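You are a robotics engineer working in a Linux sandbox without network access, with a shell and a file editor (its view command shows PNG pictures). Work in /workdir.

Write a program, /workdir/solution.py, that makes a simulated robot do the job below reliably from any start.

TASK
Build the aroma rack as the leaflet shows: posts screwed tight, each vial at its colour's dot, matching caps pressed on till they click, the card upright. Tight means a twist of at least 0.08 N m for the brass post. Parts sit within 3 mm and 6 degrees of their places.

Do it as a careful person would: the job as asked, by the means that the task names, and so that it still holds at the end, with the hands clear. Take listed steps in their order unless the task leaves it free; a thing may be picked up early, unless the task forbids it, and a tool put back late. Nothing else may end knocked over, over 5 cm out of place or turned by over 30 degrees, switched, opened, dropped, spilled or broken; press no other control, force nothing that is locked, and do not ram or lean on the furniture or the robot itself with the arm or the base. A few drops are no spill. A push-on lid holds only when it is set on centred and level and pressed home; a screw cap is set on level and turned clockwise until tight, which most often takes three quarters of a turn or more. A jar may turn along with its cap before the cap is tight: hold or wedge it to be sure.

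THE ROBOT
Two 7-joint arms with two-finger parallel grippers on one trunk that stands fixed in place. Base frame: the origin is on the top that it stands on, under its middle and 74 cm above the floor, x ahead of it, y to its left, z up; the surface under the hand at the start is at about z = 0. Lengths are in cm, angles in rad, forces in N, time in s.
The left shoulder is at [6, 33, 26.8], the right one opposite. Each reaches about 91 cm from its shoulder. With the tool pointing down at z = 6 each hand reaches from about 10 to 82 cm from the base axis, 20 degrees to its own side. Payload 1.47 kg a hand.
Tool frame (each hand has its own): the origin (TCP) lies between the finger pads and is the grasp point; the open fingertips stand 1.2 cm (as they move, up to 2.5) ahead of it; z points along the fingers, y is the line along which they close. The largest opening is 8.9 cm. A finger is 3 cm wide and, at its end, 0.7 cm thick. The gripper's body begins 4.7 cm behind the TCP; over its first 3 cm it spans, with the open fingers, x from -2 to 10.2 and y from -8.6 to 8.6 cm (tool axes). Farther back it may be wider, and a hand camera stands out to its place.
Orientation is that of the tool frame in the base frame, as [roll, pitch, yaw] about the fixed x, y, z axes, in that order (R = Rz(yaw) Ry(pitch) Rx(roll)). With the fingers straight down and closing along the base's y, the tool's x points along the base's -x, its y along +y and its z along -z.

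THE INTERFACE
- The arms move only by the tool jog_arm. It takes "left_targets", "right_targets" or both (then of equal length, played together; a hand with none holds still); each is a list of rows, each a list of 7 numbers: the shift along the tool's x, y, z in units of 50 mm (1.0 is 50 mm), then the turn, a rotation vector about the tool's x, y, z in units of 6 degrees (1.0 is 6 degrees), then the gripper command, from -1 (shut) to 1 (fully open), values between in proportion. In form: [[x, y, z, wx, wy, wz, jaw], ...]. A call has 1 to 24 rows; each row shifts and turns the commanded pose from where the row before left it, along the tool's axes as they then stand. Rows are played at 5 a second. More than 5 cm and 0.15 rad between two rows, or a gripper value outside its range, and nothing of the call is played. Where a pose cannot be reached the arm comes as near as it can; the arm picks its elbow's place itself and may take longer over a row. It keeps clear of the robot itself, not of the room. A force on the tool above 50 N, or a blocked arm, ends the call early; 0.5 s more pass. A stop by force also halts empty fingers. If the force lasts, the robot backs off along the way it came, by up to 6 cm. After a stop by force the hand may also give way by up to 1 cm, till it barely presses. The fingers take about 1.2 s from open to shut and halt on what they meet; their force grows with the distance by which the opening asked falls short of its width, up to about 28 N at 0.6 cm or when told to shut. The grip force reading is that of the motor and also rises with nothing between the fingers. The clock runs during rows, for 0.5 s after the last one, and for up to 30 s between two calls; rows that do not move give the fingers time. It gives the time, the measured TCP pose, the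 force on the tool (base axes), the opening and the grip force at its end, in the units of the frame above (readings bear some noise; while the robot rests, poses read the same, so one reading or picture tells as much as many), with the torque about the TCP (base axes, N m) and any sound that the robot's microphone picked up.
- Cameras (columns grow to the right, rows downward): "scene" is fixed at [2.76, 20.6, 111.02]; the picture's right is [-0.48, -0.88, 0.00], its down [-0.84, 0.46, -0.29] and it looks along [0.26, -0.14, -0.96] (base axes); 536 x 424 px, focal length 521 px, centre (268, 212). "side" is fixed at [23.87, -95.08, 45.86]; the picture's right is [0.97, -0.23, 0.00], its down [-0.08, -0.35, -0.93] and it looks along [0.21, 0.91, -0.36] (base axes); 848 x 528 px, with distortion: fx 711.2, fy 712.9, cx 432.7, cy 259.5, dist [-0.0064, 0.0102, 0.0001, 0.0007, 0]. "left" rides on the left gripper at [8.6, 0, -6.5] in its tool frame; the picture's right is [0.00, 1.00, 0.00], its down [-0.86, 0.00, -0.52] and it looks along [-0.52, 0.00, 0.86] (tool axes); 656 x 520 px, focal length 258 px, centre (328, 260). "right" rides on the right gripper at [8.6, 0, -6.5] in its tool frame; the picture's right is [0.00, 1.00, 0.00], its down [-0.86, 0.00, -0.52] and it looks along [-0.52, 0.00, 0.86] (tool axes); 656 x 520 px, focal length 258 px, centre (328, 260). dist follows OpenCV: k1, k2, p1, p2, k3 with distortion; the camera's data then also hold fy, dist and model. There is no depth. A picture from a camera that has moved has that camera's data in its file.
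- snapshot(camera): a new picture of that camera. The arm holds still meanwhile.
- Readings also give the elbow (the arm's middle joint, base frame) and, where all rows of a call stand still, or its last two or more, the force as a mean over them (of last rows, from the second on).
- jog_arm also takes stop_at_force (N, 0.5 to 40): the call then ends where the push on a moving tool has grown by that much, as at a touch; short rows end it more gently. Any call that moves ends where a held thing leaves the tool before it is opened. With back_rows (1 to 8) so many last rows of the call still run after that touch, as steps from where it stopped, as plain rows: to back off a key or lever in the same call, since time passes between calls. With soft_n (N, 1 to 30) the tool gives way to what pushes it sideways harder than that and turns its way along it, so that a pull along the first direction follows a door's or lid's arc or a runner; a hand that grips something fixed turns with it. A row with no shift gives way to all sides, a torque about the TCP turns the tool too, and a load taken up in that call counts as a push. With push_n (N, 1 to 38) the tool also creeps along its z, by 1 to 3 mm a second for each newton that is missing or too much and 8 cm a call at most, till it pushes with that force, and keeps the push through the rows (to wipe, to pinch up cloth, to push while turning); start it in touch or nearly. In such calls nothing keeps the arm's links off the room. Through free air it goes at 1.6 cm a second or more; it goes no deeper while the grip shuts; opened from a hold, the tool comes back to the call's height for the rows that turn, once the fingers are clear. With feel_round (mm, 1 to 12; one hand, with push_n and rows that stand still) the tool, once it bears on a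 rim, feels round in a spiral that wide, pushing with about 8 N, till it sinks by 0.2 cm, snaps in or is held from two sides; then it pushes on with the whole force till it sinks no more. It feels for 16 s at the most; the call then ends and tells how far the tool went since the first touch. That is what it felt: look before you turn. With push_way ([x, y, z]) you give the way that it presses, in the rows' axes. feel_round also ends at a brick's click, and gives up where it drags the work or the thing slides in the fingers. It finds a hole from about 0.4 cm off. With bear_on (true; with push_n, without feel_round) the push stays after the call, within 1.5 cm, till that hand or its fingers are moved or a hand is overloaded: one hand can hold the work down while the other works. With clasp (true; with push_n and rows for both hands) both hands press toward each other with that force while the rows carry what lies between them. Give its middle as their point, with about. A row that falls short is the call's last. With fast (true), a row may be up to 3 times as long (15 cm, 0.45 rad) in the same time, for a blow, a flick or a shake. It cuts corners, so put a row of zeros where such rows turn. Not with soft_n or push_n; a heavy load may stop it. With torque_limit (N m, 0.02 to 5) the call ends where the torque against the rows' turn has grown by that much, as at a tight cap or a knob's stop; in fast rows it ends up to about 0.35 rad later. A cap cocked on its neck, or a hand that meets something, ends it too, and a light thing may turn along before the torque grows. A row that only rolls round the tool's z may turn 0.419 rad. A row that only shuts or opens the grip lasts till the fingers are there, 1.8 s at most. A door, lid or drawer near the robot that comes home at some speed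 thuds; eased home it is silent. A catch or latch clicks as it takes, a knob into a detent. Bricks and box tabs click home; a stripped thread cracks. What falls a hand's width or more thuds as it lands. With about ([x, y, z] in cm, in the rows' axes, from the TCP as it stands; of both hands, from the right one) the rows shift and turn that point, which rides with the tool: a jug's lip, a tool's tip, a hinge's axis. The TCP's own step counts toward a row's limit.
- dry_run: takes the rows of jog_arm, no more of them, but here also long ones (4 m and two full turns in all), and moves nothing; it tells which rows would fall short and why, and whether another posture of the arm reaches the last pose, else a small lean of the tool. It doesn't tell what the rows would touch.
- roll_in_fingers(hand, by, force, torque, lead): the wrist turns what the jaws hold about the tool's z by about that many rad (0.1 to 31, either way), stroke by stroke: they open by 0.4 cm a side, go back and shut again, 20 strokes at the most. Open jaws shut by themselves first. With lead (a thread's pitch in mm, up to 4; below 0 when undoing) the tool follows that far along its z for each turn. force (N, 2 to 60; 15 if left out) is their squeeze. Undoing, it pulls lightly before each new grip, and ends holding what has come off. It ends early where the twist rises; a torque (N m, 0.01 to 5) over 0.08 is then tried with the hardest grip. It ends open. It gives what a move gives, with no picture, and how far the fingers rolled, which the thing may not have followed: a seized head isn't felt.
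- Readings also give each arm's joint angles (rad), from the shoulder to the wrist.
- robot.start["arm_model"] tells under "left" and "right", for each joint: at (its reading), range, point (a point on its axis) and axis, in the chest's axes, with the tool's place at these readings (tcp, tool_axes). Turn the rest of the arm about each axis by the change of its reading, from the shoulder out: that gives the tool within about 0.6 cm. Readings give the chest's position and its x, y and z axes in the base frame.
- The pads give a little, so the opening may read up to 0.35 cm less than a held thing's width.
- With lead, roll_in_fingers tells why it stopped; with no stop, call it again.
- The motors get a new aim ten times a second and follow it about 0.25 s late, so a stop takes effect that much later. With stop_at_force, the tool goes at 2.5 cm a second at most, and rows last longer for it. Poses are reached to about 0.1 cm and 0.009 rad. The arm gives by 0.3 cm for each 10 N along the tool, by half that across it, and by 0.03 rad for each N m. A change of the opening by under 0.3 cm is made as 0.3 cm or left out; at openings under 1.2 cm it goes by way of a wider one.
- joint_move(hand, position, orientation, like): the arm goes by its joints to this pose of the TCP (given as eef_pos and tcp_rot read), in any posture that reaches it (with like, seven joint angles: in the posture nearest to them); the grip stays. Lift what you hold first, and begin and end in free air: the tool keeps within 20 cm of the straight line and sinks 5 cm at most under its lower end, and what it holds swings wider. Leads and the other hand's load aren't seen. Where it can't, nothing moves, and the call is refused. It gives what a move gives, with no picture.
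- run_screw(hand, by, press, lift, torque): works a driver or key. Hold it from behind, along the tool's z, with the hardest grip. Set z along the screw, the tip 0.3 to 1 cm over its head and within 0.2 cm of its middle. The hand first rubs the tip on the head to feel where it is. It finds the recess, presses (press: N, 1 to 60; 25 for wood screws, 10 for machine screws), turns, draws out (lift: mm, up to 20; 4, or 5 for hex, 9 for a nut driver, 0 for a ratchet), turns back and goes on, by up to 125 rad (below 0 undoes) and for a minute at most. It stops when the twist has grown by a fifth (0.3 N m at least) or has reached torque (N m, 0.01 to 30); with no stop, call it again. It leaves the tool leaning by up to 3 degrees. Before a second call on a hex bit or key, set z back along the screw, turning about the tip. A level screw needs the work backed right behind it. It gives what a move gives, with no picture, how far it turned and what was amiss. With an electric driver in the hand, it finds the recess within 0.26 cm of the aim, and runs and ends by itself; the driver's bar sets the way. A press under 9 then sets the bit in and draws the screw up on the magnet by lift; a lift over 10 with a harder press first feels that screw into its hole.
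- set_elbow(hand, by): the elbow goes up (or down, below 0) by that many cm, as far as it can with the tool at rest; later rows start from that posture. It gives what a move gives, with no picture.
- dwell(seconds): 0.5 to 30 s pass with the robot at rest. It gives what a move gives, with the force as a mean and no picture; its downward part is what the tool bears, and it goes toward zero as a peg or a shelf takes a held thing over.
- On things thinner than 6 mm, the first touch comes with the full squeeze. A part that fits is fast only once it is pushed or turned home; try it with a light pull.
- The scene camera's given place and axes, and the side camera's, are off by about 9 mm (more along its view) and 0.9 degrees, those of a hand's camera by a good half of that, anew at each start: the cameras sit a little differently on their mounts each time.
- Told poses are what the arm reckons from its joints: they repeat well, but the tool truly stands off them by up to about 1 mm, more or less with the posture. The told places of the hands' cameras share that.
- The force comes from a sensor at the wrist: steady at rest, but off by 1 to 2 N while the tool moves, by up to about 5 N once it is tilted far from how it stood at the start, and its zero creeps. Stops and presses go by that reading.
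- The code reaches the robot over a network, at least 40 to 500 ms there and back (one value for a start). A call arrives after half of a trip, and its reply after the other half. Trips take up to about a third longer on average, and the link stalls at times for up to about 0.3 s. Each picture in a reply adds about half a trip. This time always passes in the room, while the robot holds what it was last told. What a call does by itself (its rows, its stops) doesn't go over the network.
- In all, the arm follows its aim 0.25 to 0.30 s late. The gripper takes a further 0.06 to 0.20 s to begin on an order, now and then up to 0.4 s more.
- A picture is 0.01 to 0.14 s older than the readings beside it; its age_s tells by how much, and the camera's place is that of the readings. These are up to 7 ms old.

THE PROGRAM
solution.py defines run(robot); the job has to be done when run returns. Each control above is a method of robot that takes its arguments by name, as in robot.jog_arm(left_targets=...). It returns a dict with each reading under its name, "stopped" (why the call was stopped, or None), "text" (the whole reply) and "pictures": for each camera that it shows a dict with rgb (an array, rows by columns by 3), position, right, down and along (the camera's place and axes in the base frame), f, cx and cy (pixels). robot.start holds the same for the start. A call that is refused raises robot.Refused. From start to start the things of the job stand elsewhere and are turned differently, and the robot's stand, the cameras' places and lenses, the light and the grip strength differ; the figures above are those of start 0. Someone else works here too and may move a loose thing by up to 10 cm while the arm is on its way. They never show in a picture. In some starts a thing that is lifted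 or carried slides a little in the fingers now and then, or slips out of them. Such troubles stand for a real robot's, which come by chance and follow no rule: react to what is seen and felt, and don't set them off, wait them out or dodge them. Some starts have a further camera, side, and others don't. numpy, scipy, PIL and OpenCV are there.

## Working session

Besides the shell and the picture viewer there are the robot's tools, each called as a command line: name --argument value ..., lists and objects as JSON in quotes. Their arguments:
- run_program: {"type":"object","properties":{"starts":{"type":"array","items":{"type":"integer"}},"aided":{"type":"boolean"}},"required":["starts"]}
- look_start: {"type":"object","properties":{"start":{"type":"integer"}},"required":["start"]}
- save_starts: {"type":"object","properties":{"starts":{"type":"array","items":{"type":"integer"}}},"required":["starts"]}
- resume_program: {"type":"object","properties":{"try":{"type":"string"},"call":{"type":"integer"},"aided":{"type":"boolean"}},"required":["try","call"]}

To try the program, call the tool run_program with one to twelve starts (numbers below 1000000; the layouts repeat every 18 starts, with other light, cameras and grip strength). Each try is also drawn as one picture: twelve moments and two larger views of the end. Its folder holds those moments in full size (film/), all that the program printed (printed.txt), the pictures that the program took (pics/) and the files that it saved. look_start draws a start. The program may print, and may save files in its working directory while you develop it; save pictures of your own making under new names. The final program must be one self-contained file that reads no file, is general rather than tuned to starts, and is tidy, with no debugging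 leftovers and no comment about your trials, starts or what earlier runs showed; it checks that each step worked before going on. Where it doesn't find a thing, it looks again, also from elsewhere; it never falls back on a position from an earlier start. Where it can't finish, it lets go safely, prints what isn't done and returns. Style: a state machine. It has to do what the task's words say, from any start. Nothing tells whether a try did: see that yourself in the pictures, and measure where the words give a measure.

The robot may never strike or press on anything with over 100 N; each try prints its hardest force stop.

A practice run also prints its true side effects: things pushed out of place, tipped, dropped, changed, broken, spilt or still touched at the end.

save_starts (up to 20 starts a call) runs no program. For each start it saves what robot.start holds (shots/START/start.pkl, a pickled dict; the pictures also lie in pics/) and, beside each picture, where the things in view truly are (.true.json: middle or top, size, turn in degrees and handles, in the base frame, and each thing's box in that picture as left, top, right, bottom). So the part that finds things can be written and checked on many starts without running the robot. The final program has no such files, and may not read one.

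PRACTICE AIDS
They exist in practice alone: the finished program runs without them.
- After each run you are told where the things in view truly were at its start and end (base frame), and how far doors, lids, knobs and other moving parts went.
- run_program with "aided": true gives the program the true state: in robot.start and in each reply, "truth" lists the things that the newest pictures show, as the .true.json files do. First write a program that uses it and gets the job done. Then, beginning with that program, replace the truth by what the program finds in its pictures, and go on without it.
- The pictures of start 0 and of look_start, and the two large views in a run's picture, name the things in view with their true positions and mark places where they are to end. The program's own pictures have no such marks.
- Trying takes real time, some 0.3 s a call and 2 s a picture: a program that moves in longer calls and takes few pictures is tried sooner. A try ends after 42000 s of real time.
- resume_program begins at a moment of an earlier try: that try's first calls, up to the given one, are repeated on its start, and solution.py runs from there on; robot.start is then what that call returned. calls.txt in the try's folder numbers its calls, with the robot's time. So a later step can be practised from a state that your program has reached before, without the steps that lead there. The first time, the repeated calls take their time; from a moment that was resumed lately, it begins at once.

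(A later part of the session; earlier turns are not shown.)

```bash
cd /workdir/dev && cat p10.py | head -60; grep -h "would meet" ../runs/*/log.txt | cut -c1-120; grep -l "would meet" ../runs/*/log.txt
```

```text
def run(robot):
    job = Job(Spy(robot)); TRUTH['eyes'] = job.eyes; body = job.body; pl = body.planner
    out = []
    for hand in ('right', 'left'):
        body.park(OTHER[hand])
        job.world.board = flat_pose(30.7, 2.2, 0); col = pl.arms["left"].foot
        for b in (-55, -80):
            d = level(b * DEG)
            for cam in (90, -90, 180):
                R0 = tool_down((b + cam) * DEG)
                def ori(lean): return turn(np.cross(EZ, d) * lean * DEG) @ R0
                t = pose(col + 22 * d + 24 * EZ, ori(35))
                low = pose(col + 16 * d + 5 * EZ, ori(35))
                q, c = pl.postures(hand, np.array([[t, between(t, low, .33), between(t, low, .66), low]]), 1.0)
                if c[0] == np.inf: note('no posture', hand, b, cam); continue
                try: body.reach(hand, t, q[0], 1.0)
                except Trouble as e: note('T', e); continue
                for lean in (20, 30, 45, 60):
                    R = ori(lean)
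                    rs = np.linspace(15, 5, 21)
                    ps = [body.aim[hand], pose(col + 17 * d + 3 * EZ, R)] + [pose(col + r * d + 2.5 * EZ, R) for r in rs]
                    rows = [body.row(hand, a, b_) for a, b_ in zip(ps, ps[1:])]
                    try: r = robot.dry_run(**{hand + '_targets': rows}); txt = r['text']
                    except robot.Refused as e: txt = 'REF ' + str(e)
                    out.append(dict(hand=hand, b=b, cam=cam, lean=lean, poses=ps, text=txt, q={h: body.posture(h) for h in HANDS}))
                    note(hand, b, cam, lean, txt[:260])
        pickle.dump(out, open('dry.pkl', 'wb'))
[142 250s p37] touched [0.02 0.05 0.52] right hand out of reach, approached as far as the arm can: row 6 (row 6: the arm
[367 772s p94] touched [-0.01  0.03  1.49] right hand out of reach, approached as far as the arm can: row 3 (row 3: the 
[4 11s p0] right -55 90 20 right hand would fall short: row 10, 11, 12, 13, 14, 15, 16, 17, 18, 19, 20, 21, 22 (row 10: 
[4 11s p0] right -55 90 30 right hand would fall short: row 12, 13, 14, 15, 16, 17, 18, 19, 20, 21, 22 (row 12: the arm 
[4 11s p0] right -55 90 45 right hand would fall short: row 14, 15, 16, 17, 18, 19, 20, 21, 22 (row 14: the arm would me
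[4 11s p0] right -55 90 60 right hand would fall short: row 13, 14, 15, 16, 17, 18, 19, 20, 21, 22 (row 13: the arm woul
[6 15s p0] right -55 180 20 right hand would fall short: row 5, 6, 7, 8, 9, 10, 11, 12, 13, 14, 15, 16, 17, 18, 19, 20, 
[6 15s p0] right -55 180 30 right hand would fall short: row 10, 11, 12, 13, 14, 15, 16, 17, 18, 19, 20, 21, 22 (row 10:
[6 15s p0] right -55 180 45 right hand would fall short: row 15, 16, 17, 18, 19, 20, 21, 22 (row 15: the arm would meet 
[6 15s p0] right -55 180 60 right hand would fall short: row 14, 15, 16, 17, 18, 19, 20, 21, 22 (row 14: the arm would m
[11 26s p0] left -55 90 30 left hand would fall short: row 12, 13, 14, 15, 16, 17, 18, 19, 20, 21, 22 (row 12: the arm w
[11 26s p0] left -55 90 45 left hand would fall short: row 14, 15, 16, 17, 18, 19, 20, 21, 22 (row 14: the arm would mee
[11 26s p0] left -55 90 60 left hand would fall short: row 13, 14, 15, 16, 17, 18, 19, 20, 21, 22 (row 13: the arm would
[13 32s p0] left -55 -90 30 left hand would fall short: row 12, 13, 14, 15, 16, 17, 18, 19, 20, 21, 22 (row 12: the arm 
[13 32s p0] left -55 -90 45 left hand would fall short: row 14, 15, 16, 17, 18, 19, 20, 21, 22 (row 14: the arm would me
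[13 32s p0] left -55 -90 60 left hand would fall short: row 13, 14, 15, 16, 17, 18, 19, 20, 21, 22 (row 13: the arm woul
[15 40s p0] left -55 180 20 left hand would fall short: row 5, 6, 7, 8, 9, 10, 11, 12, 13, 14, 15, 16, 17, 18, 19, 20, 2
[15 40s p0] left -55 180 30 left hand would fall short: row 10, 11, 12, 13, 14, 15, 16, 17, 18, 19, 20, 21, 22 (row 10: 
[15 40s p0] left -55 180 45 left hand would fall short: row 15, 16, 17, 18, 19, 20, 21, 22 (row 15: the arm would meet t
[15 40s p0] left -55 180 60 left hand would fall short: row 14, 15, 16, 17, 18, 19, 20, 21, 22 (row 14: the arm would me
[17 44s p0] left -80 90 20 left hand would fall short: row 11, 12, 13, 14, 15, 16, 17, 18, 19, 20, 21, 22 (row 11: the a
[17 44s p0] left -80 90 30 left hand would fall short: row 13, 14, 15, 16, 17, 18, 19, 20, 21, 22 (row 13: the arm would
[17 44s p0] left -80 90 45 left hand would fall short: row 15, 16, 17, 18, 19, 20, 21, 22 (row 15: the arm would meet th
[17 44s p0] left -80 90 60 left hand would fall short: row 14, 15, 16, 17, 18, 19, 20, 21, 22 (row 14: the arm would mee
[19 50s p0] left -80 -90 20 left hand would fall short: row 11, 12, 13, 14, 15, 16, 17, 18, 19, 20, 21, 22 (row 11: the 
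[19 50s p0] left -80 -90 30 left hand would fall short: row 13, 14, 15, 16, 17, 18, 19, 20, 21, 22 (row 13: the arm woul
[19 50s p0] left -80 -90 45 left hand would fall short: row 15, 16, 17, 18, 19, 20, 21, 22 (row 15: the arm would meet t
[19 50s p0] left -80 -90 60 left hand would fall short: row 14, 15, 16, 17, 18, 19, 20, 21, 22 (row 14: the arm would me
[21 57s p0] left -80 180 20 left hand would fall short: row 5, 6, 7, 8, 9, 10, 11, 12, 13, 14, 15, 16, 17, 18, 19, 20, 2
[21 57s p0] left -80 180 30 left hand would fall short: row 10, 11, 12, 13, 14, 15, 16, 17, 18, 19, 20, 21, 22 (row 10: 
[21 57s p0] left -80 180 45 left hand would fall short: row 16, 17, 18, 19, 20, 21, 22 (row 16: the arm would meet the r
[21 57s p0] left -80 180 60 left hand would fall short: row 16, 17, 18, 19, 20, 21, 22 (row 16: the arm would meet the r
[92 211s p27] touched [ 0.06 -0.01  2.15] right hand out of reach, approached as far as the arm can: row 3 (row 3: the a
[122 286s p32] touched [ 0.02 -0.02  1.09] right hand out of reach, approached as far as the arm can: row 3 (row 3: the 
[146 348s p36] touched [-0.02  0.02  0.6 ] right hand out of reach, approached as far as the arm can: row 3 (row 3: the 
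[176 436s p41] touched [-0.03 -0.05  0.44] right hand out of reach, approached as far as the arm can: row 3 (row 3: the 
[93 208s p27] touched [-0.02  0.01  0.87] right hand out of reach, approached as far as the arm can: row 3 (row 3: the a
[93 205s p27] touched [-0.   -0.01  0.87] right hand out of reach, approached as far as the arm can: row 3 (row 3: the a
[93 208s p27] touched [-0.   -0.03  0.94] right hand out of reach, approached as far as the arm can: row 3 (row 3: the a
../runs/025_start1/log.txt
../runs/025_start7/log.txt
../runs/027_start3/log.txt
../runs/028_start392/log.txt
../runs/049_start482/log.txt
../runs/050_start482/log.txt
../runs/051_start482/log.txt
```

```bash
cd /workdir && md5sum solution.py data/final_072.py && wc -l solution.py && ls src dev | head -80 && diff -rq src data/src_072
```

```text
8d09f4fbc1c64f36f219a0c61e2c4724  solution.py
8d09f4fbc1c64f36f219a0c61e2c4724  data/final_072.py
2914 solution.py
dev:
__pycache__
_a.txt
_b.txt
_e.py
_p.py
_tail.py
build.sh
bycall.py
crops.py
ds.py
ed.py
end.py
geo.py
grips.py
last.py
lib.py
log.sh
low.py
mk.py
mkres.py
mkres2.py
note.py
p10.py
p11.py
p12.py
p13.py
p14.py
p15.py
p16.py
p17.py
p18.py
p19.py
p2.py
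p20.py
p3.py
p4.py
p5.py
p6.py
p7.py
p8.py
p9.py
pics.py
probe.py
slides.py
sol_021.py
strip.py
t1.py
t10.py
t11.py
t12.py
t13.py
t14.py
t15.py
t16.py
t17.py
t18.py
t19.py
t2.py
t20.py
t21.py
t22.py
t23.py
t24.py
t25.py
t26.py
t27.py
t28.py
t29.py
t3.py
t30.py
t31.py
t32.py
t33.py
t34.py
t35.py
t36.py
t37.py
t38.py
t39.py
```

```bash
cd /workdir && wc -l src/*.py && cat src/d_plan.py && cat src/e_body.py
```

```text
   132 src/a_head.py
   130 src/b_arm.py
   254 src/c_world.py
   186 src/d_plan.py
   151 src/e_body.py
   253 src/f_see.py
   510 src/g_find.py
   240 src/h_eyes.py
   407 src/i_grip.py
   261 src/j_hands.py
   181 src/k_fit.py
   244 src/z_job.py
  2949 total

# ---------------------------------------------------------------------------------------------
# Planning
# ---------------------------------------------------------------------------------------------

PARKED = np.array([1.6, 0.2, -1.7, 0.7, 0.0, 1.7, 0.0])
SINGULAR, JOINT_WEIGHTS, MOST_LEGS = 0.15, (1, 1, 1, 1, 0.7, 0.7, 0.4), 1500
POSTURE_STYLES = ((0, 0, 0), (0.9, -0.8, 0), (-0.9, 0.8, 0), (0, 0, 1.3), (0, 0, -1.3))


class Trouble(Exception):
    """A step did not go as planned; the state machine decides what to do about it."""


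class NoWay(Trouble):
    """An arm cannot get where it should; it has not moved against anything."""


class Blocked(Trouble):
    """An arm has run into something that was not known to be there."""


class Lost(Trouble):
    """A part is not where it was thought to be."""

    def __init__(self, part, why):
        super().__init__(f"the {part.name} {why}")
        self.part = part


class Hopeless(Trouble):
    """Trying again would not help."""


class Planner:
    """Finds postures and ways that keep an arm, its hand and its load clear of everything."""

    def __init__(self, start, world):
        chest = np.array(start["chest position"], float)
        self.arms = {hand: Arm(start["arm_model"][hand], chest) for hand in HANDS}
        self.arms["left"].low[0], self.arms["left"].high[0] = -LEFT_SHOULDER_TURN, LEFT_SHOULDER_TURN
        self.world, self.columns = world, []
        for arm in self.arms.values():
            x, y, _ = arm.foot
            world.feet += [cylinder(FOOT_RADIUS + 0.1, 1.4, x, y), box((6, 6.4, 5), x - 6.7, y, 1.2)]
            self.columns.append(cylinder(COLUMN_RADIUS, 20, x, y))
        world.frame += self.columns
        self.random = np.random.default_rng(0)
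        posture, arm = np.array([start["left_joint angles"]], float), self.arms["left"]
        spheres = np.vstack([arm.spheres(posture)[0], place_spheres(arm.tool(posture)[0], hand_spheres(OPEN))])
        world.least_y = max(world.least_y, (spheres[:, 1] + spheres[:, 3]).max() - 58.9)

    def hand_gaps(self, tools, opening, without=()):
        """The hand's gaps to the ground and to everything else that stands still."""
        spheres = place_spheres(tools, hand_spheres(opening))
        others = np.minimum(clearance(self.world.things(without), spheres, 2.0),
                            clearance(self.world.frame + self.world.room(), spheres, 3.0) - 0.7)
        return clearance(self.world.ground(), spheres, 2.0), others

    def arm_gap(self, hand, postures, opening, other=PARKED):
        """What is left of the margins between the arm and the robot, the room and the things."""
        arm, other_arm = self.arms[hand], self.arms[OTHER[hand]]
        links = arm.spheres(postures)
        gripper = hand_spheres(opening)
        gripper = np.vstack([gripper[gripper[:, 3] > 0.6], (0, 0, 1, 1.8)])
        wrist, gripper = links[:, arm.link_of >= 5], place_spheres(arm.tool(postures), gripper)
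        far = np.concatenate([wrist, gripper], 1)
        moving = np.concatenate([links[:, (arm.link_of > 1) & (arm.link_of < 5)], far], 1)
        opposite = np.vstack([other_arm.spheres(other[None])[0],
                              apply(other_arm.tool(other[None])[0], [(3, 0, -5)]).ravel().tolist() + [10]])

        def least(a, b):
            apart = np.linalg.norm(a[:, :, None, :3] - b[:, None, :, :3], axis=-1)
            return (apart - a[:, :, None, 3] - b[:, None, :, 3]).min((1, 2))

        return np.min([
            clearance(self.world.room(), moving) - 1.5,
            clearance(self.world.ground() + self.world.things(), links[:, arm.link_of >= 3]) - 1.5,
            clearance(self.columns, wrist) - 3.9, clearance(self.columns, gripper) - 2.6,
            clearance(MAST, moving) - 1.5, least(far, links[:, arm.link_of <= 2]) - 2.6,
            least(moving, opposite[None]) - 3.2], 0)

    def postures(self, hand, ways, opening):
        """Follows each way (a row of tool poses) with the arm: the first posture and its cost."""
        arm = self.arms[hand]
        best, costs = np.zeros((len(ways), 7)), np.full(len(ways), np.inf)
        for style in POSTURE_STYLES:
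            todo = np.flatnonzero(costs > 1.0)
            if not len(todo):
                break
            seeds = arm.guess(ways[todo, 0])
            seeds[:, [0, 2, 4]] += style
            first, good = arm.solve(ways[todo, 0], seeds, 24, 0.14, 0.0 if any(style) else 0.3)
            chain = [first]
            for step in range(1, ways.shape[1]):
                posture, arrived = arm.solve(ways[todo, step], chain[-1], 8, 0.03)
                good &= arrived & (np.abs(posture - chain[-1]).max(1) < 0.6)
                chain.append(posture)
            if not good.any():
                continue
            todo, chain = todo[good], np.stack(chain, 1)[good]
            free = self.arm_gap(hand, chain.reshape(-1, 7), opening).reshape(len(todo), -1).min(1)
            slack = np.minimum(chain - arm.low, arm.high - chain).min(1)
            cost = (3 * np.maximum(0, 0.25 - slack).sum(1) + 2 * np.maximum(0, 0.6 - slack[:, 6])
                    + 0.3 * np.abs(chain[:, 0, 2]) + 0.15 * np.abs(chain[:, 0, 4])
                    + 2 * np.maximum(0, 0.25 - np.abs(chain[:, :, 5]).min(1))
                    + 0.3 * np.maximum(0, 3 - free) + 3 * (free < 0.55))
            cost[free < 0] = np.inf
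            better = cost < costs[todo]
            best[todo[better]], costs[todo[better]] = chain[better, 0], cost[better]
        return best, costs

    def travel_gap(self, hand, postures, opening, load, other):
        """What is left of the wider margins that hold while the arm travels."""
        spheres, without = hand_spheres(opening), ()
        if load is not None:
            part, in_hand = load
            spheres, without = np.vstack([spheres, place_spheres(in_hand, COVERS[part.kind])]), (part,)
        spheres = place_spheres(self.arms[hand].tool(postures), spheres)
        solids = self.world.ground() + self.world.things(without) + self.world.frame + self.world.room()
        return np.minimum(clearance(solids, spheres, 3.0) - 2.5,
                          self.arm_gap(hand, postures, opening, other) - 1.5)

    def is_free(self, hand, a, b, *state):
        """Whether a straight joint move keeps the margins that its ends have, or leads out of a tight spot."""
        shares = np.linspace(0, 1, 3 + int(np.abs(b - a).max() / 0.04))
        line = a + shares[:, None] * (b - a)
        needed = max(min(*self.travel_gap(hand, np.array([a, b]), *state), 0) - 0.3, -2.4)
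        for postures in (line[::6], line):
            gaps = self.travel_gap(hand, postures, *state)
            if (gaps < np.minimum(needed, np.maximum.accumulate(gaps) - 0.05)).any():
                return False
        return True

    def route(self, hand, start, goal, trail, *state):
        """Postures to pass on straight joint moves from start to goal; the trail is how the arm came to the start."""
        nodes, checked = np.array([start, goal]), {}

        def is_free(leg):
            if leg not in checked:
                checked[leg] = self.is_free(hand, *nodes[list(leg)], *state)
            return checked[leg]

        if is_free((0, 1)):
            return self.split(hand, nodes)
        for extra in self.stopovers(hand, nodes, trail, *state):
            nodes = np.vstack([nodes, extra])
            spans = np.abs((nodes - nodes[:, None]) * JOINT_WEIGHTS).max(-1) + 0.5
            while len(checked) < MOST_LEGS:
                spans[tuple(zip(*(leg for leg, free in checked.items() if not free)))] = np.inf
                before, chain = dijkstra(spans, indices=0, return_predecessors=True)[1], [1]
                while chain[0] > 0:
                    chain.insert(0, before[chain[0]])
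                if chain[0] < 0:
                    break
                if all(map(is_free, sorted(zip(chain, chain[1:]), key=min))):
                    return self.split(hand, nodes[chain])
        raise NoWay(f"the {hand} arm has no free way")

    def stopovers(self, hand, ends, trail, *state):
        """Batches of free postures: first along the trail and above the ends, then ever wider around the line."""
        arm, least = self.arms[hand], min(self.travel_gap(hand, ends, *state).min(), 0)
        tools = np.array([shifted(tool, shift) for tool in arm.tool(ends) for shift in (
            6 * EZ, 14 * EZ, 12 * EZ + 10 * EX, 10 * unit(tool[:3, 3] - arm.foot) + 5 * EZ)])
        postures, tightest = np.vstack([arm.solve(tools, np.repeat(ends, 4, 0), 10, 0.15)[0], *trail[-3:]]), -2.0
        for spread in (0.25, 0.4, 0.55, 0.7, 0.85) * 4:
            free = self.travel_gap(hand, postures, *state) > max(least, tightest) - 0.05
            yield postures[free & (np.abs(postures[:, [1, 5]]).min(1) > SINGULAR)]
            postures = ends[0] + self.random.random((16, 1)) * (ends[1] - ends[0])
            postures += self.random.normal(0, spread, postures.shape)
            postures[::2, 2] = 0.5 - postures[::2, 0]
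            postures, tightest = np.clip(postures, arm.low + 0.2, arm.high - 0.2), -0.6

    def split(self, hand, postures):
        """Halves each leg until the tool keeps close to a straight line on it."""
        result = []
        for a, b in zip(postures, postures[1:]):
            shares = np.linspace(0, 1, 13)[:, None]
            places = self.arms[hand].tool(a + shares * (b - a))[:, :3, 3]
            off_line = np.linalg.norm(places - places[0] - shares * (places[-1] - places[0]), axis=1).max()
            sinking = min(places[0, 2], places[-1, 2]) - places[:, 2].min()
            middles = a + shares[[6, 5, 7, 4, 8]] * (b - a)
            middle = middles[np.argmax(np.minimum(np.abs(middles[:, 1]), SINGULAR))]
            result += self.split(hand, [a, middle, b]) if off_line > 16 or sinking > 3.5 else [b]
        return result


# ---------------------------------------------------------------------------------------------
# Moving
# ---------------------------------------------------------------------------------------------

ROW_SHIFT, ROW_TURN, ROW_TIME, CALL_ROWS = 5.0, 6 * DEG, 0.2, 24


class Body:
    """The robot's controls in terms of poses, with its readings and what each hand holds."""

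    def __init__(self, robot, planner):
        self.robot, self.planner = robot, planner
        self.reading, self.heard, self.barred = robot.start, [], []
        self.aim = {hand: self.tool(hand) for hand in HANDS}
        self.jaw = {hand: OPEN for hand in HANDS}
        self.load = {hand: None for hand in HANDS}
        self.retreat = {hand: None for hand in HANDS}
        self.trail = {hand: [] for hand in HANDS}

    def tool(self, hand):
        rotation = Rotation.from_euler("xyz", self.reading[hand + "_tcp_rot"]).as_matrix()
        return pose(self.reading[hand + "_eef_pos"], rotation)

    def posture(self, hand):
        return np.array(self.reading[hand + "_joint angles"], float)

    def opening(self, hand):
        return self.reading[hand + "_gripper_width"]

    def force(self, hand):
        return np.array(self.reading.get(hand + "_mean force", self.reading[hand + "_contact_force"]), float)

    def call(self, control, **arguments):
        try:
            self.reading = getattr(self.robot, control)(**arguments)
        except self.robot.Refused as refusal:
            raise NoWay(f"{control} was refused: {refusal}") from None
        self.heard += [line for line in self.reading["text"].splitlines() if line.startswith("heard")]
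        return self.reading

    def rest(self, seconds=0.5):
        self.call("dwell", seconds=seconds)

    def take_aim(self, hand):
        """Takes the measured pose for the commanded one; right for a hand that nothing pushes."""
        self.aim[hand] = self.tool(hand)

    def row(self, hand, start, end):
        step = inverse(start) @ end
        jaw = float(np.clip(2 * self.jaw[hand] / OPEN - 1, -1, 1))
        return [*(step[:3, 3] / ROW_SHIFT).tolist(), *(turn_vector(step[:3, :3]) / ROW_TURN).tolist(), jaw]

    def still_rows(self, hand, count):
        return [self.row(hand, np.eye(4), np.eye(4))] * count

    def move(self, hand, *targets, speed=12.0, settle=1, **options):
        """Straight lines through the targets; tells whether they were all played."""
        poses = [self.aim[hand]]
        for target in targets:
            start = poses[-1]
            distance, angle = gap(start, target)
            count = max(1, math.ceil(distance / (speed * ROW_TIME)), math.ceil(angle / min(0.14, speed / 60)))
            poses += [between(start, target, (step + 1) / count) for step in range(count)]
        rows = [self.row(hand, a, b) for a, b in zip(poses, poses[1:])] + self.still_rows(hand, settle)
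        for first in range(0, len(rows), CALL_ROWS):
            reply = self.call("jog_arm", **{hand + "_targets": rows[first:first + CALL_ROWS]}, **options)
            if reply["stopped"] or "out of reach" in reply["text"]:
                self.take_aim(hand)
                return False
        self.aim[hand] = poses[-1]
        return True

    def go(self, hand, *targets, **options):
        """A move through free air, which has to arrive."""
        if not self.move(hand, *targets, **options):
            raise Trouble(f"the {hand} hand was stopped: {self.reading['stopped'] or 'out of reach'}")
        distance, angle = gap(self.tool(hand), self.aim[hand])
        if distance > 0.25 or angle > 0.02:
            self.take_aim(hand)

    def set_jaw(self, hand, opening):
        self.jaw[hand] = opening
        self.call("jog_arm", **{hand + "_targets": self.still_rows(hand, 2)})
        return self.opening(hand)

    def back_off(self, hand):
        """Rises straight up to where the hand began its way down among the things."""
        top, self.retreat[hand] = self.retreat[hand], None
        if top is not None:
            self.go(hand, shifted(self.aim[hand], max(0.0, top[2, 3] - self.aim[hand][2, 3]) * EZ), speed=8)

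    def swing(self, hand, posture, target=None, halvings=2):
        """One joint move; where the robot refuses it, it is tried in two halves."""
        tool = self.planner.arms[hand].tool(posture[None])[0] if target is None else target
        angles = Rotation.from_matrix(tool[:3, :3]).as_euler("xyz")
        try:
            reply = self.call("joint_move", hand=hand, position=tool[:3, 3].tolist(),
                              orientation=angles.tolist(), like=posture.tolist())
        except NoWay:
            if not halvings:
                raise
            self.swing(hand, (self.posture(hand) + posture) / 2, None, halvings - 1)
            return self.swing(hand, posture, target, halvings - 1)
        self.aim[hand] = tool
        if reply["stopped"] or gap(self.tool(hand), tool)[0] > 0.5:
            self.take_aim(hand)
            if "left the tool" in (reply["stopped"] or ""):
                raise Trouble(f"the {hand} hand has lost its load")
            raise Blocked(f"the {hand} arm was stopped: {reply['stopped']}")

    def travel(self, hand, goal, target=None):
        """Brings the arm into the goal posture by joint moves, each checked from where it starts.

        A blocked arm goes back the way it came, and its goal is barred to later looks.
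        """
        planner, route = self.planner, []
        self.back_off(hand)
        state = max(self.opening(hand), 1.0), self.load[hand], self.posture(OTHER[hand])
        for _ in range(12):
            if not route or not planner.is_free(hand, self.posture(hand), route[0], *state):
                route = planner.route(hand, self.posture(hand), goal, self.trail[hand], *state)
            posture = route.pop(0)
            self.trail[hand].append(self.posture(hand))
            try:
                self.swing(hand, posture, None if route else target)
            except Blocked:
                self.barred.append(planner.arms[hand].tool(goal[None])[0, :3, 3])
                self.swing(hand, self.trail[hand].pop())
                raise
            if not route:
                return
        raise NoWay(f"the {hand} arm does not get into its posture")

    def is_parked(self, hand):
        return self.tool(hand)[2, 3] > 55

    def park(self, hand):
        if not self.is_parked(hand):
            self.travel(hand, PARKED)

    def reach(self, hand, target, posture, opening=None):
        """Parks the other arm and brings the tool to the target in the given posture, with that opening."""
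        self.park(OTHER[hand])
        if opening is not None and opening < self.jaw[hand]:
            self.back_off(hand)
            self.set_jaw(hand, opening)
        self.travel(hand, posture, target)
        if opening is not None:
            self.set_jaw(hand, opening)
```

```bash
cd /workdir && cat src/z_job.py
```

```text
# ---------------------------------------------------------------------------------------------
# The job as a state machine
# ---------------------------------------------------------------------------------------------

TRIES_PER_PART, RECOVERIES, RIGHTINGS = 30, 40, 4


class Job:
    """Each state is a method that gives the next one; a trouble in any of them leads to recover."""

    def __init__(self, robot):
        self.world = World()
        self.body = Body(robot, Planner(robot.start, self.world))
        self.eyes = Eyes(self.body)
        self.hands = Hands(self.body, self.eyes)
        self.fitter = Fitter(self.hands)
        self.part = self.seat = self.carry = self.trouble = self.failed = None
        self.tries, self.hemmed_in = Counter(), []

    def run(self):
        state = self.survey
        while state is not None:
            try:
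                state = state()
            except Trouble as trouble:
                note("TROUBLE", state.__name__, trouble)
                self.trouble, self.failed = trouble, state
                state = self.stop if isinstance(trouble, Hopeless) else self.recover

    def survey(self):
        """Finds the board and the base, calibrates the cameras on the base, then finds all parts."""
        world, eyes = self.world, self.eyes
        world.board, views = None, eyes.survey("right")
        world.board = guess = find_board(views) if views else None
        views += eyes.survey("left")
        world.board = find_board(views) if views else None
        if world.board is None:
            raise Trouble("the work board is not to be seen")
        if guess is None or gap(guess, world.board)[0] > 3:
            views += eyes.survey("left")
        world.place(world.base, find_base(views, world, TopView()))
        if world.base.pose is None:
            raise Trouble("the base is not to be seen")
        eyes.calibrate(views)
        world.board = settle_board(world.board, views)
        world.dots = dot_colours(world.base.pose, views)
        if world.dots is None:
            raise Trouble("the dots on the base cannot be read")
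        for parts in ([world.rail], [world.card], world.vials, world.caps, world.posts):
            eyes.detect(parts, views, fallen=parts is world.posts)
        return self.choose

    def choose(self):
        """Goes on with the first part in the leaflet's order that is not in its place.

        A missing part is sought first, since the hands could run into it. A post across the board's edge would roll
        away at the least nudge, so it is made safe next.
        """
        world = self.world
        todo = [part for part in world.parts if not part.done]
        unsure = [part for part in world.parts if part.seat is None and (part.pose is None or part.doubted)]
        unsure.sort(key=lambda part: part.pose is not None)
        if not todo and not unsure:
            return self.inspect
        perched = [part for part in todo if part not in unsure + self.hemmed_in and world.is_perched(part)]
        alike = perched or [part for part in todo if part.kind == todo[0].kind]
        self.part = unsure[0] if unsure else min(alike, key=self.hemmed_in.count)
        self.tries[self.part] += 1
        if self.tries[self.part] > TRIES_PER_PART:
            raise Hopeless(f"the {self.part.name} could not be fitted")
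        return self.locate if unsure else self.plan

    def locate(self):
        part = self.part
        if part.pose is None or not self.eyes.study(part):
            self.eyes.seek(part)
        part.doubted = False
        return self.choose

    def plan(self):
        part, grips = self.part, self.hands.grips
        if is_fallen(part) and not self.eyes.study(part):
            return self.choose
        if part is self.world.base:
            self.seat, self.carry = None, grips.base_carry()
            if self.carry is None:
                part.done = True
                return self.choose
        elif self.world.seat_under(part) is not None:
            self.seat = self.world.seat_under(part)
            self.carry = grips.carry(part, [(0.0, part.pose)], SEAT_GRIPS[part.kind])
            if self.carry is None:
                raise Hopeless(f"the {part.name} cannot be reached in its seat")
            return self.revisit
        else:
            self.seat, self.carry = grips.next_carry(part, self.world.free_seats(part))
            if self.carry is None:
                self.hemmed_in.append(part)
                return self.roll if self.hemmed_in.count(part) > 1 else self.choose
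        note("PLAN", part.name, "seat" if self.seat is not None else self.carry.place.frame[:3, 2:].T, self.carry.hand,
             self.carry.cost, self.carry.grip.cost, self.carry.pick.cost, self.carry.pick.rise)
        return self.take

    def roll(self):
        """Rolls a round part away from a wall; what does not lie by one is slid instead."""
        self.carry = self.hands.grips.roll(self.part)
        if self.carry is None:
            return self.slide
        note("ROLL", self.part.name, self.carry.hand, self.carry.cost, self.part.pose[:3, 3])
        self.hands.roll(self.part, self.carry)
        return self.choose

    def slide(self):
        """Slides a part that the fingers cannot get around into the open."""
        self.carry = self.hands.grips.slide(self.part)
        if self.carry is None:
            raise Hopeless(f"the {self.part.name} cannot be gripped")
        note("PUSH", self.part.name, self.carry.hand, self.carry.pick.tool[:3, 2], self.carry.cost, (self.carry.place.frame - self.part.pose)[:3, 3])
        self.hands.slide(self.part, self.carry)
        self.hands.grips.shun(self.part, self.carry, self.carry.pick)
        return self.choose

    def take(self):
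        self.hands.approach(self.part, self.carry)
        self.hands.lift()
        return self.set_down if self.seat is None else self.insert

    def revisit(self):
        """Goes back to a part that stands in its seat but is not yet as it should be."""
        note("REVISIT", self.part.name)
        self.hands.approach(self.part, self.carry)
        return self.fastening()

    def fastening(self):
        states = {"post": self.screw, "cap": self.press, "card": self.steady}
        return self.let_go if self.hands.is_by_edges else states.get(self.part.kind, self.let_go)

    def set_down(self):
        self.hands.set_down(self.carry.place, self.carry.place.frame)
        self.hands.grips.moved_from[self.part].append(self.carry.pick.frame)
        self.part.done = self.part is self.world.base
        return self.choose

    def insert(self):
        self.fitter.insert(self.seat)
        return self.fastening()

    def screw(self):
        if not self.fitter.screw(self.seat):
            raise Lost(self.part, "does not get tight")
        return self.verify

    def press(self):
        if not self.fitter.press():
            raise Lost(self.part, "does not click")
        return self.verify

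    def steady(self):
        self.fitter.steady(self.seat)
        return self.verify

    def let_go(self):
        self.hands.release(self.world.base.pose @ self.seat)
        return self.verify

    def verify(self):
        """Looks whether the part has stayed in its seat, now that the fingers are off it."""
        part, hand = self.part, self.hands.hand
        self.body.back_off(hand)
        views = [self.eyes.snap(hand)]
        self.fitter.sight(self.seat, views[0])
        if not self.fitter.is_seated(part, self.seat, views):
            raise Lost(part, "has not stayed in its seat")
        leans = part.kind == "card" and abs(self.fitter.lean(self.seat, views)) > 2 * UPRIGHT
        if leans and self.tries["righting"] < RIGHTINGS:
            self.tries["righting"] += 1
            raise Lost(part, "leans in its slot")
        part.seat, part.done = self.seat, True
        self.world.set_base(self.world.base.pose)
        return self.choose

    def recover(self):
        """Gets the hand out of the way, with a held part put back where it came from."""
        if self.world.dots is None:
            self.tries["survey"] += 1
            return self.survey if self.tries["survey"] < 3 else self.stop
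        if isinstance(self.trouble, Lost):
            self.trouble.part.doubted = True
        if self.failed in (self.take, self.revisit, self.roll, self.slide):
            self.hands.grips.shun(self.part, self.carry, self.carry.pick)
        elif self.failed in (self.set_down, self.insert) and self.hands.is_holding:
            self.hands.grips.shun(self.part, self.carry, self.carry.place)
            self.world.base.doubted |= self.failed == self.insert
        self.tries["recover"] += 1
        if self.tries["recover"] > RECOVERIES:
            return self.stop
        if self.hands.is_holding:
            return self.put_aside if self.failed == self.put_back else self.put_back
        self.hands.withdraw()
        return self.choose

    def put_back(self):
        self.hands.put_back()
        return self.choose

    def put_aside(self):
        self.hands.put_aside()
        self.hands.withdraw()
        return self.choose

    def inspect(self):
        """Looks the finished rack over from both sides, and at the card's face."""
        world, eyes, views = self.world, self.eyes, []
        for x in (-10, 6):
            views += eyes.look_at(apply(world.base.pose, (x, 0, 9)), views, world.parts, distances=(19, 24))
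        if not views or not eyes.confirm(world.base, views, SURE / 2):
            raise Lost(world.base, "is not at its place")
        loose = [part for part in [world.rail, *world.caps]
                 if eyes.in_view(part, views) > 0.45 and not self.fitter.is_seated(part, part.seat, views)]
        loose += [] if self.fitter.shows_card(views) else [world.card]
        for part in loose:
            part.unseat()
        if loose:
            raise Lost(loose[0], "is no longer in its seat")
        return self.stop

    def stop(self):
        """Lets go of what is held, takes the hands clear and tells what is not done."""
        hands = self.hands
        steps = [lambda: hands.is_holding and hands.put_back(), lambda: hands.is_holding and hands.put_aside(),
                 hands.withdraw, lambda: self.body.park("left"), lambda: self.body.park("right")]
        for step in steps:
            try:
                step()
            except Trouble as trouble:
                print(f"While stopping: {trouble}.")
        missing = [part.name for part in self.world.parts if not part.done]
        print(f"Not done ({self.trouble}): {', '.join(missing)}." if missing else "The aroma rack is built.")


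def run(robot):
    Job(robot).run()
```

```bash
cd /workdir && cat dev/t555.py; echo ------; cat dev/p10.py; echo ------; cat dev/build.sh; echo ------; cat dev/p18.py; echo -----; cat src/a_head.py | sed -n 1,132p
```

```text
from ds import *
w=World(); pl=Planner(pickle.load(open('/workdir/data/3.world','rb'))[1],w); w.board=flat_pose(35.7,7.2,0,0)
T=pose((13.5,25.17,5.53),Rotation.from_euler('xyz',[2.969,-0.806,-2.668]).as_matrix())
q=np.array([[1.211,1.012,-0.037,1.115,0.667,1.58,-2.552]])
print(T); print(pl.arms['left'].foot)
for op in (2.2,8.9):
    S=place_spheres(T,hand_spheres(op)); H=hand_spheres(op)
    for name,sol in (('col',pl.columns[0]),('col1',pl.columns[1]),('foot',w.feet[0]),('foot2',w.feet[2]),*[('mast%d'%i,m) for i,m in enumerate(MAST[:3])]):
        g=sol.distance(S[:,:3])-S[:,3]; i=np.argsort(g)[:2]; print(op,name,g[i],H[i[0]],S[i[0]])
arm=pl.arms['right']; L=arm.spheres(q)[0]
for name,sol in (('col',pl.columns[0]),('col1',pl.columns[1]),*[('mast%d'%i,m) for i,m in enumerate(MAST)]):
    g=sol.distance(L[:,:3])-L[:,3]; i=np.argmin(g); print(name,g[i],LINK_SPHERES[i])
print(pl.arm_gap('right',q,2.2))
O=pl.arms['left'].spheres(np.array([[1.677,0.185,-1.731,0.721,-0.04,1.691,0.017]]))[0]
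S=np.vstack([L,place_spheres(T,hand_spheres(2.2))]); D=np.linalg.norm(S[:,None,:3]-O[None,:,:3],axis=-1)-S[:,None,3]-O[None,:,3]; i,j=np.unravel_index(D.argmin(),D.shape); print(D.min(),S[i],O[j])
------

def run(robot):
    job = Job(Spy(robot)); TRUTH['eyes'] = job.eyes; body = job.body; pl = body.planner
    out = []
    for hand in ('right', 'left'):
        body.park(OTHER[hand])
        job.world.board = flat_pose(30.7, 2.2, 0); col = pl.arms["left"].foot
        for b in (-55, -80):
            d = level(b * DEG)
            for cam in (90, -90, 180):
                R0 = tool_down((b + cam) * DEG)
                def ori(lean): return turn(np.cross(EZ, d) * lean * DEG) @ R0
                t = pose(col + 22 * d + 24 * EZ, ori(35))
                low = pose(col + 16 * d + 5 * EZ, ori(35))
                q, c = pl.postures(hand, np.array([[t, between(t, low, .33), between(t, low, .66), low]]), 1.0)
                if c[0] == np.inf: note('no posture', hand, b, cam); continue
                try: body.reach(hand, t, q[0], 1.0)
                except Trouble as e: note('T', e); continue
                for lean in (20, 30, 45, 60):
                    R = ori(lean)
                    rs = np.linspace(15, 5, 21)
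                    ps = [body.aim[hand], pose(col + 17 * d + 3 * EZ, R)] + [pose(col + r * d + 2.5 * EZ, R) for r in rs]
                    rows = [body.row(hand, a, b_) for a, b_ in zip(ps, ps[1:])]
                    try: r = robot.dry_run(**{hand + '_targets': rows}); txt = r['text']
                    except robot.Refused as e: txt = 'REF ' + str(e)
                    out.append(dict(hand=hand, b=b, cam=cam, lean=lean, poses=ps, text=txt, q={h: body.posture(h) for h in HANDS}))
                    note(hand, b, cam, lean, txt[:260])
        pickle.dump(out, open('dry.pkl', 'wb'))
------
#!/bin/bash
# build.sh dev | final | file
cd /workdir; cat src/[a-z]_*.py dev/note.py > dev/lib.py
if [ "$1" = final ]; then python dev/strip.py; elif [ "$1" = dev ]; then cat dev/lib.py dev/tail.py > solution.py; else cat dev/lib.py $1 > solution.py; fi
python -c "import ast;ast.parse(open('solution.py').read())"
------

def run(robot):
    spy = Spy(robot); spy.start = dict(robot.start)
    spy.start['pictures'] = {h: robot.snapshot(camera=h)['pictures'][h] for h in HANDS}
    job = Job(spy); TRUTH['eyes'] = job.eyes
    plain = job.choose
    def choose():
        job.world.base.done = True
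        if all(p.done for p in job.world.posts): return job.stop
        return plain()
    job.choose = choose
    job.run(); note('END')
-----
"""Builds the aroma rack: base, posts, rail, vials, caps and card, in the leaflet's order.

Lengths are in cm, angles in rad, forces in N.  A pose is a 4 x 4 matrix in the base frame.
"""
import itertools
import math
from collections import Counter, defaultdict, namedtuple

import cv2
import numpy as np
from scipy.optimize import linear_sum_assignment
from scipy.sparse.csgraph import dijkstra
from scipy.spatial.transform import Rotation

HANDS = ("left", "right")
OTHER = {"left": "right", "right": "left"}
EX, EY, EZ = np.eye(3)
DEG = math.pi / 180


# ---------------------------------------------------------------------------------------------
# Geometry
# ---------------------------------------------------------------------------------------------

def turn(vector):
    return Rotation.from_rotvec(vector).as_matrix()


def turn_vector(matrix):
    return Rotation.from_matrix(matrix).as_rotvec()


def pose(position=(0, 0, 0), rotation=None):
    result = np.eye(4)
    result[:3, 3] = position
    if rotation is not None:
        result[:3, :3] = rotation
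    return result


def flat_pose(x, y, z, yaw=0.0):
    return pose((x, y, z), turn(EZ * yaw))


def inverse(frame):
    return pose(-frame[:3, :3].T @ frame[:3, 3], frame[:3, :3].T)


def apply(frame, points):
    return np.asarray(points, float) @ frame[:3, :3].T + frame[:3, 3]


def shifted(frame, shift):
    result = np.array(frame)
    result[..., :3, 3] += shift
    return result


def swung(frame, pivot, vector):
    """The pose turned by the rotation vector about the pivot."""
    return pose(pivot, turn(vector)) @ shifted(frame, -pivot)


def twist(step):
    """The pose of a small step given as shift and rotation vector."""
    return pose(step[:3], turn(step[3:]))


def unit(vector):
    vector = np.asarray(vector, float)
    return vector / np.maximum(np.linalg.norm(vector, axis=-1, keepdims=True), 1e-9)


def length(vector):
    return float(np.linalg.norm(vector))


def symmetric(*angles):
    return [sign * angle for angle in angles for sign in ((1, -1) if angle else (1,))]


def heading(vector):
    return math.atan2(vector[1], vector[0])


def level(angle):
    return np.array([math.cos(angle), math.sin(angle), 0.0])


def angle_between(a, b):
    return math.acos(np.clip(unit(a) @ unit(b), -1, 1))


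def align(a, b):
    """The shortest rotation that takes direction a to direction b."""
    axis = np.cross(a, b)
    if length(axis) < 1e-9:
        axis = np.cross(a, EX if abs(unit(a)[0]) < 0.9 else EY)
    return turn(unit(axis) * angle_between(a, b))


def axis_pose(position, axis):
    return pose(position, align(EZ, axis))


def lying_pose(position, yaw):
    """A pose whose z is level and points toward the yaw, with its y up."""
    return pose(position, np.column_stack([np.cross(EZ, level(yaw)), EZ, level(yaw)]))


def tilt(frame):
    return angle_between(frame[:3, 2], EZ)


def is_lying(frame):
    return abs(frame[2, 2]) < 0.7


def tool_down(yaw, pitch=0.0, roll=0.0):
    """Fingers down, camera toward yaw; pitch > 0 lowers the camera, roll leans over a finger."""
    return turn(EZ * yaw) @ np.diag([1.0, -1.0, -1.0]) @ turn(-EY * pitch) @ turn(EX * roll)


def gap(a, b):
    """Distance and angle between two poses."""
    return length(a[:3, 3] - b[:3, 3]), length(turn_vector(a[:3, :3].T @ b[:3, :3]))


def between(a, b, share):
    step = turn_vector(a[:3, :3].T @ b[:3, :3]) * share
    return pose(a[:3, 3] + (b[:3, 3] - a[:3, 3]) * share, a[:3, :3] @ turn(step))
```

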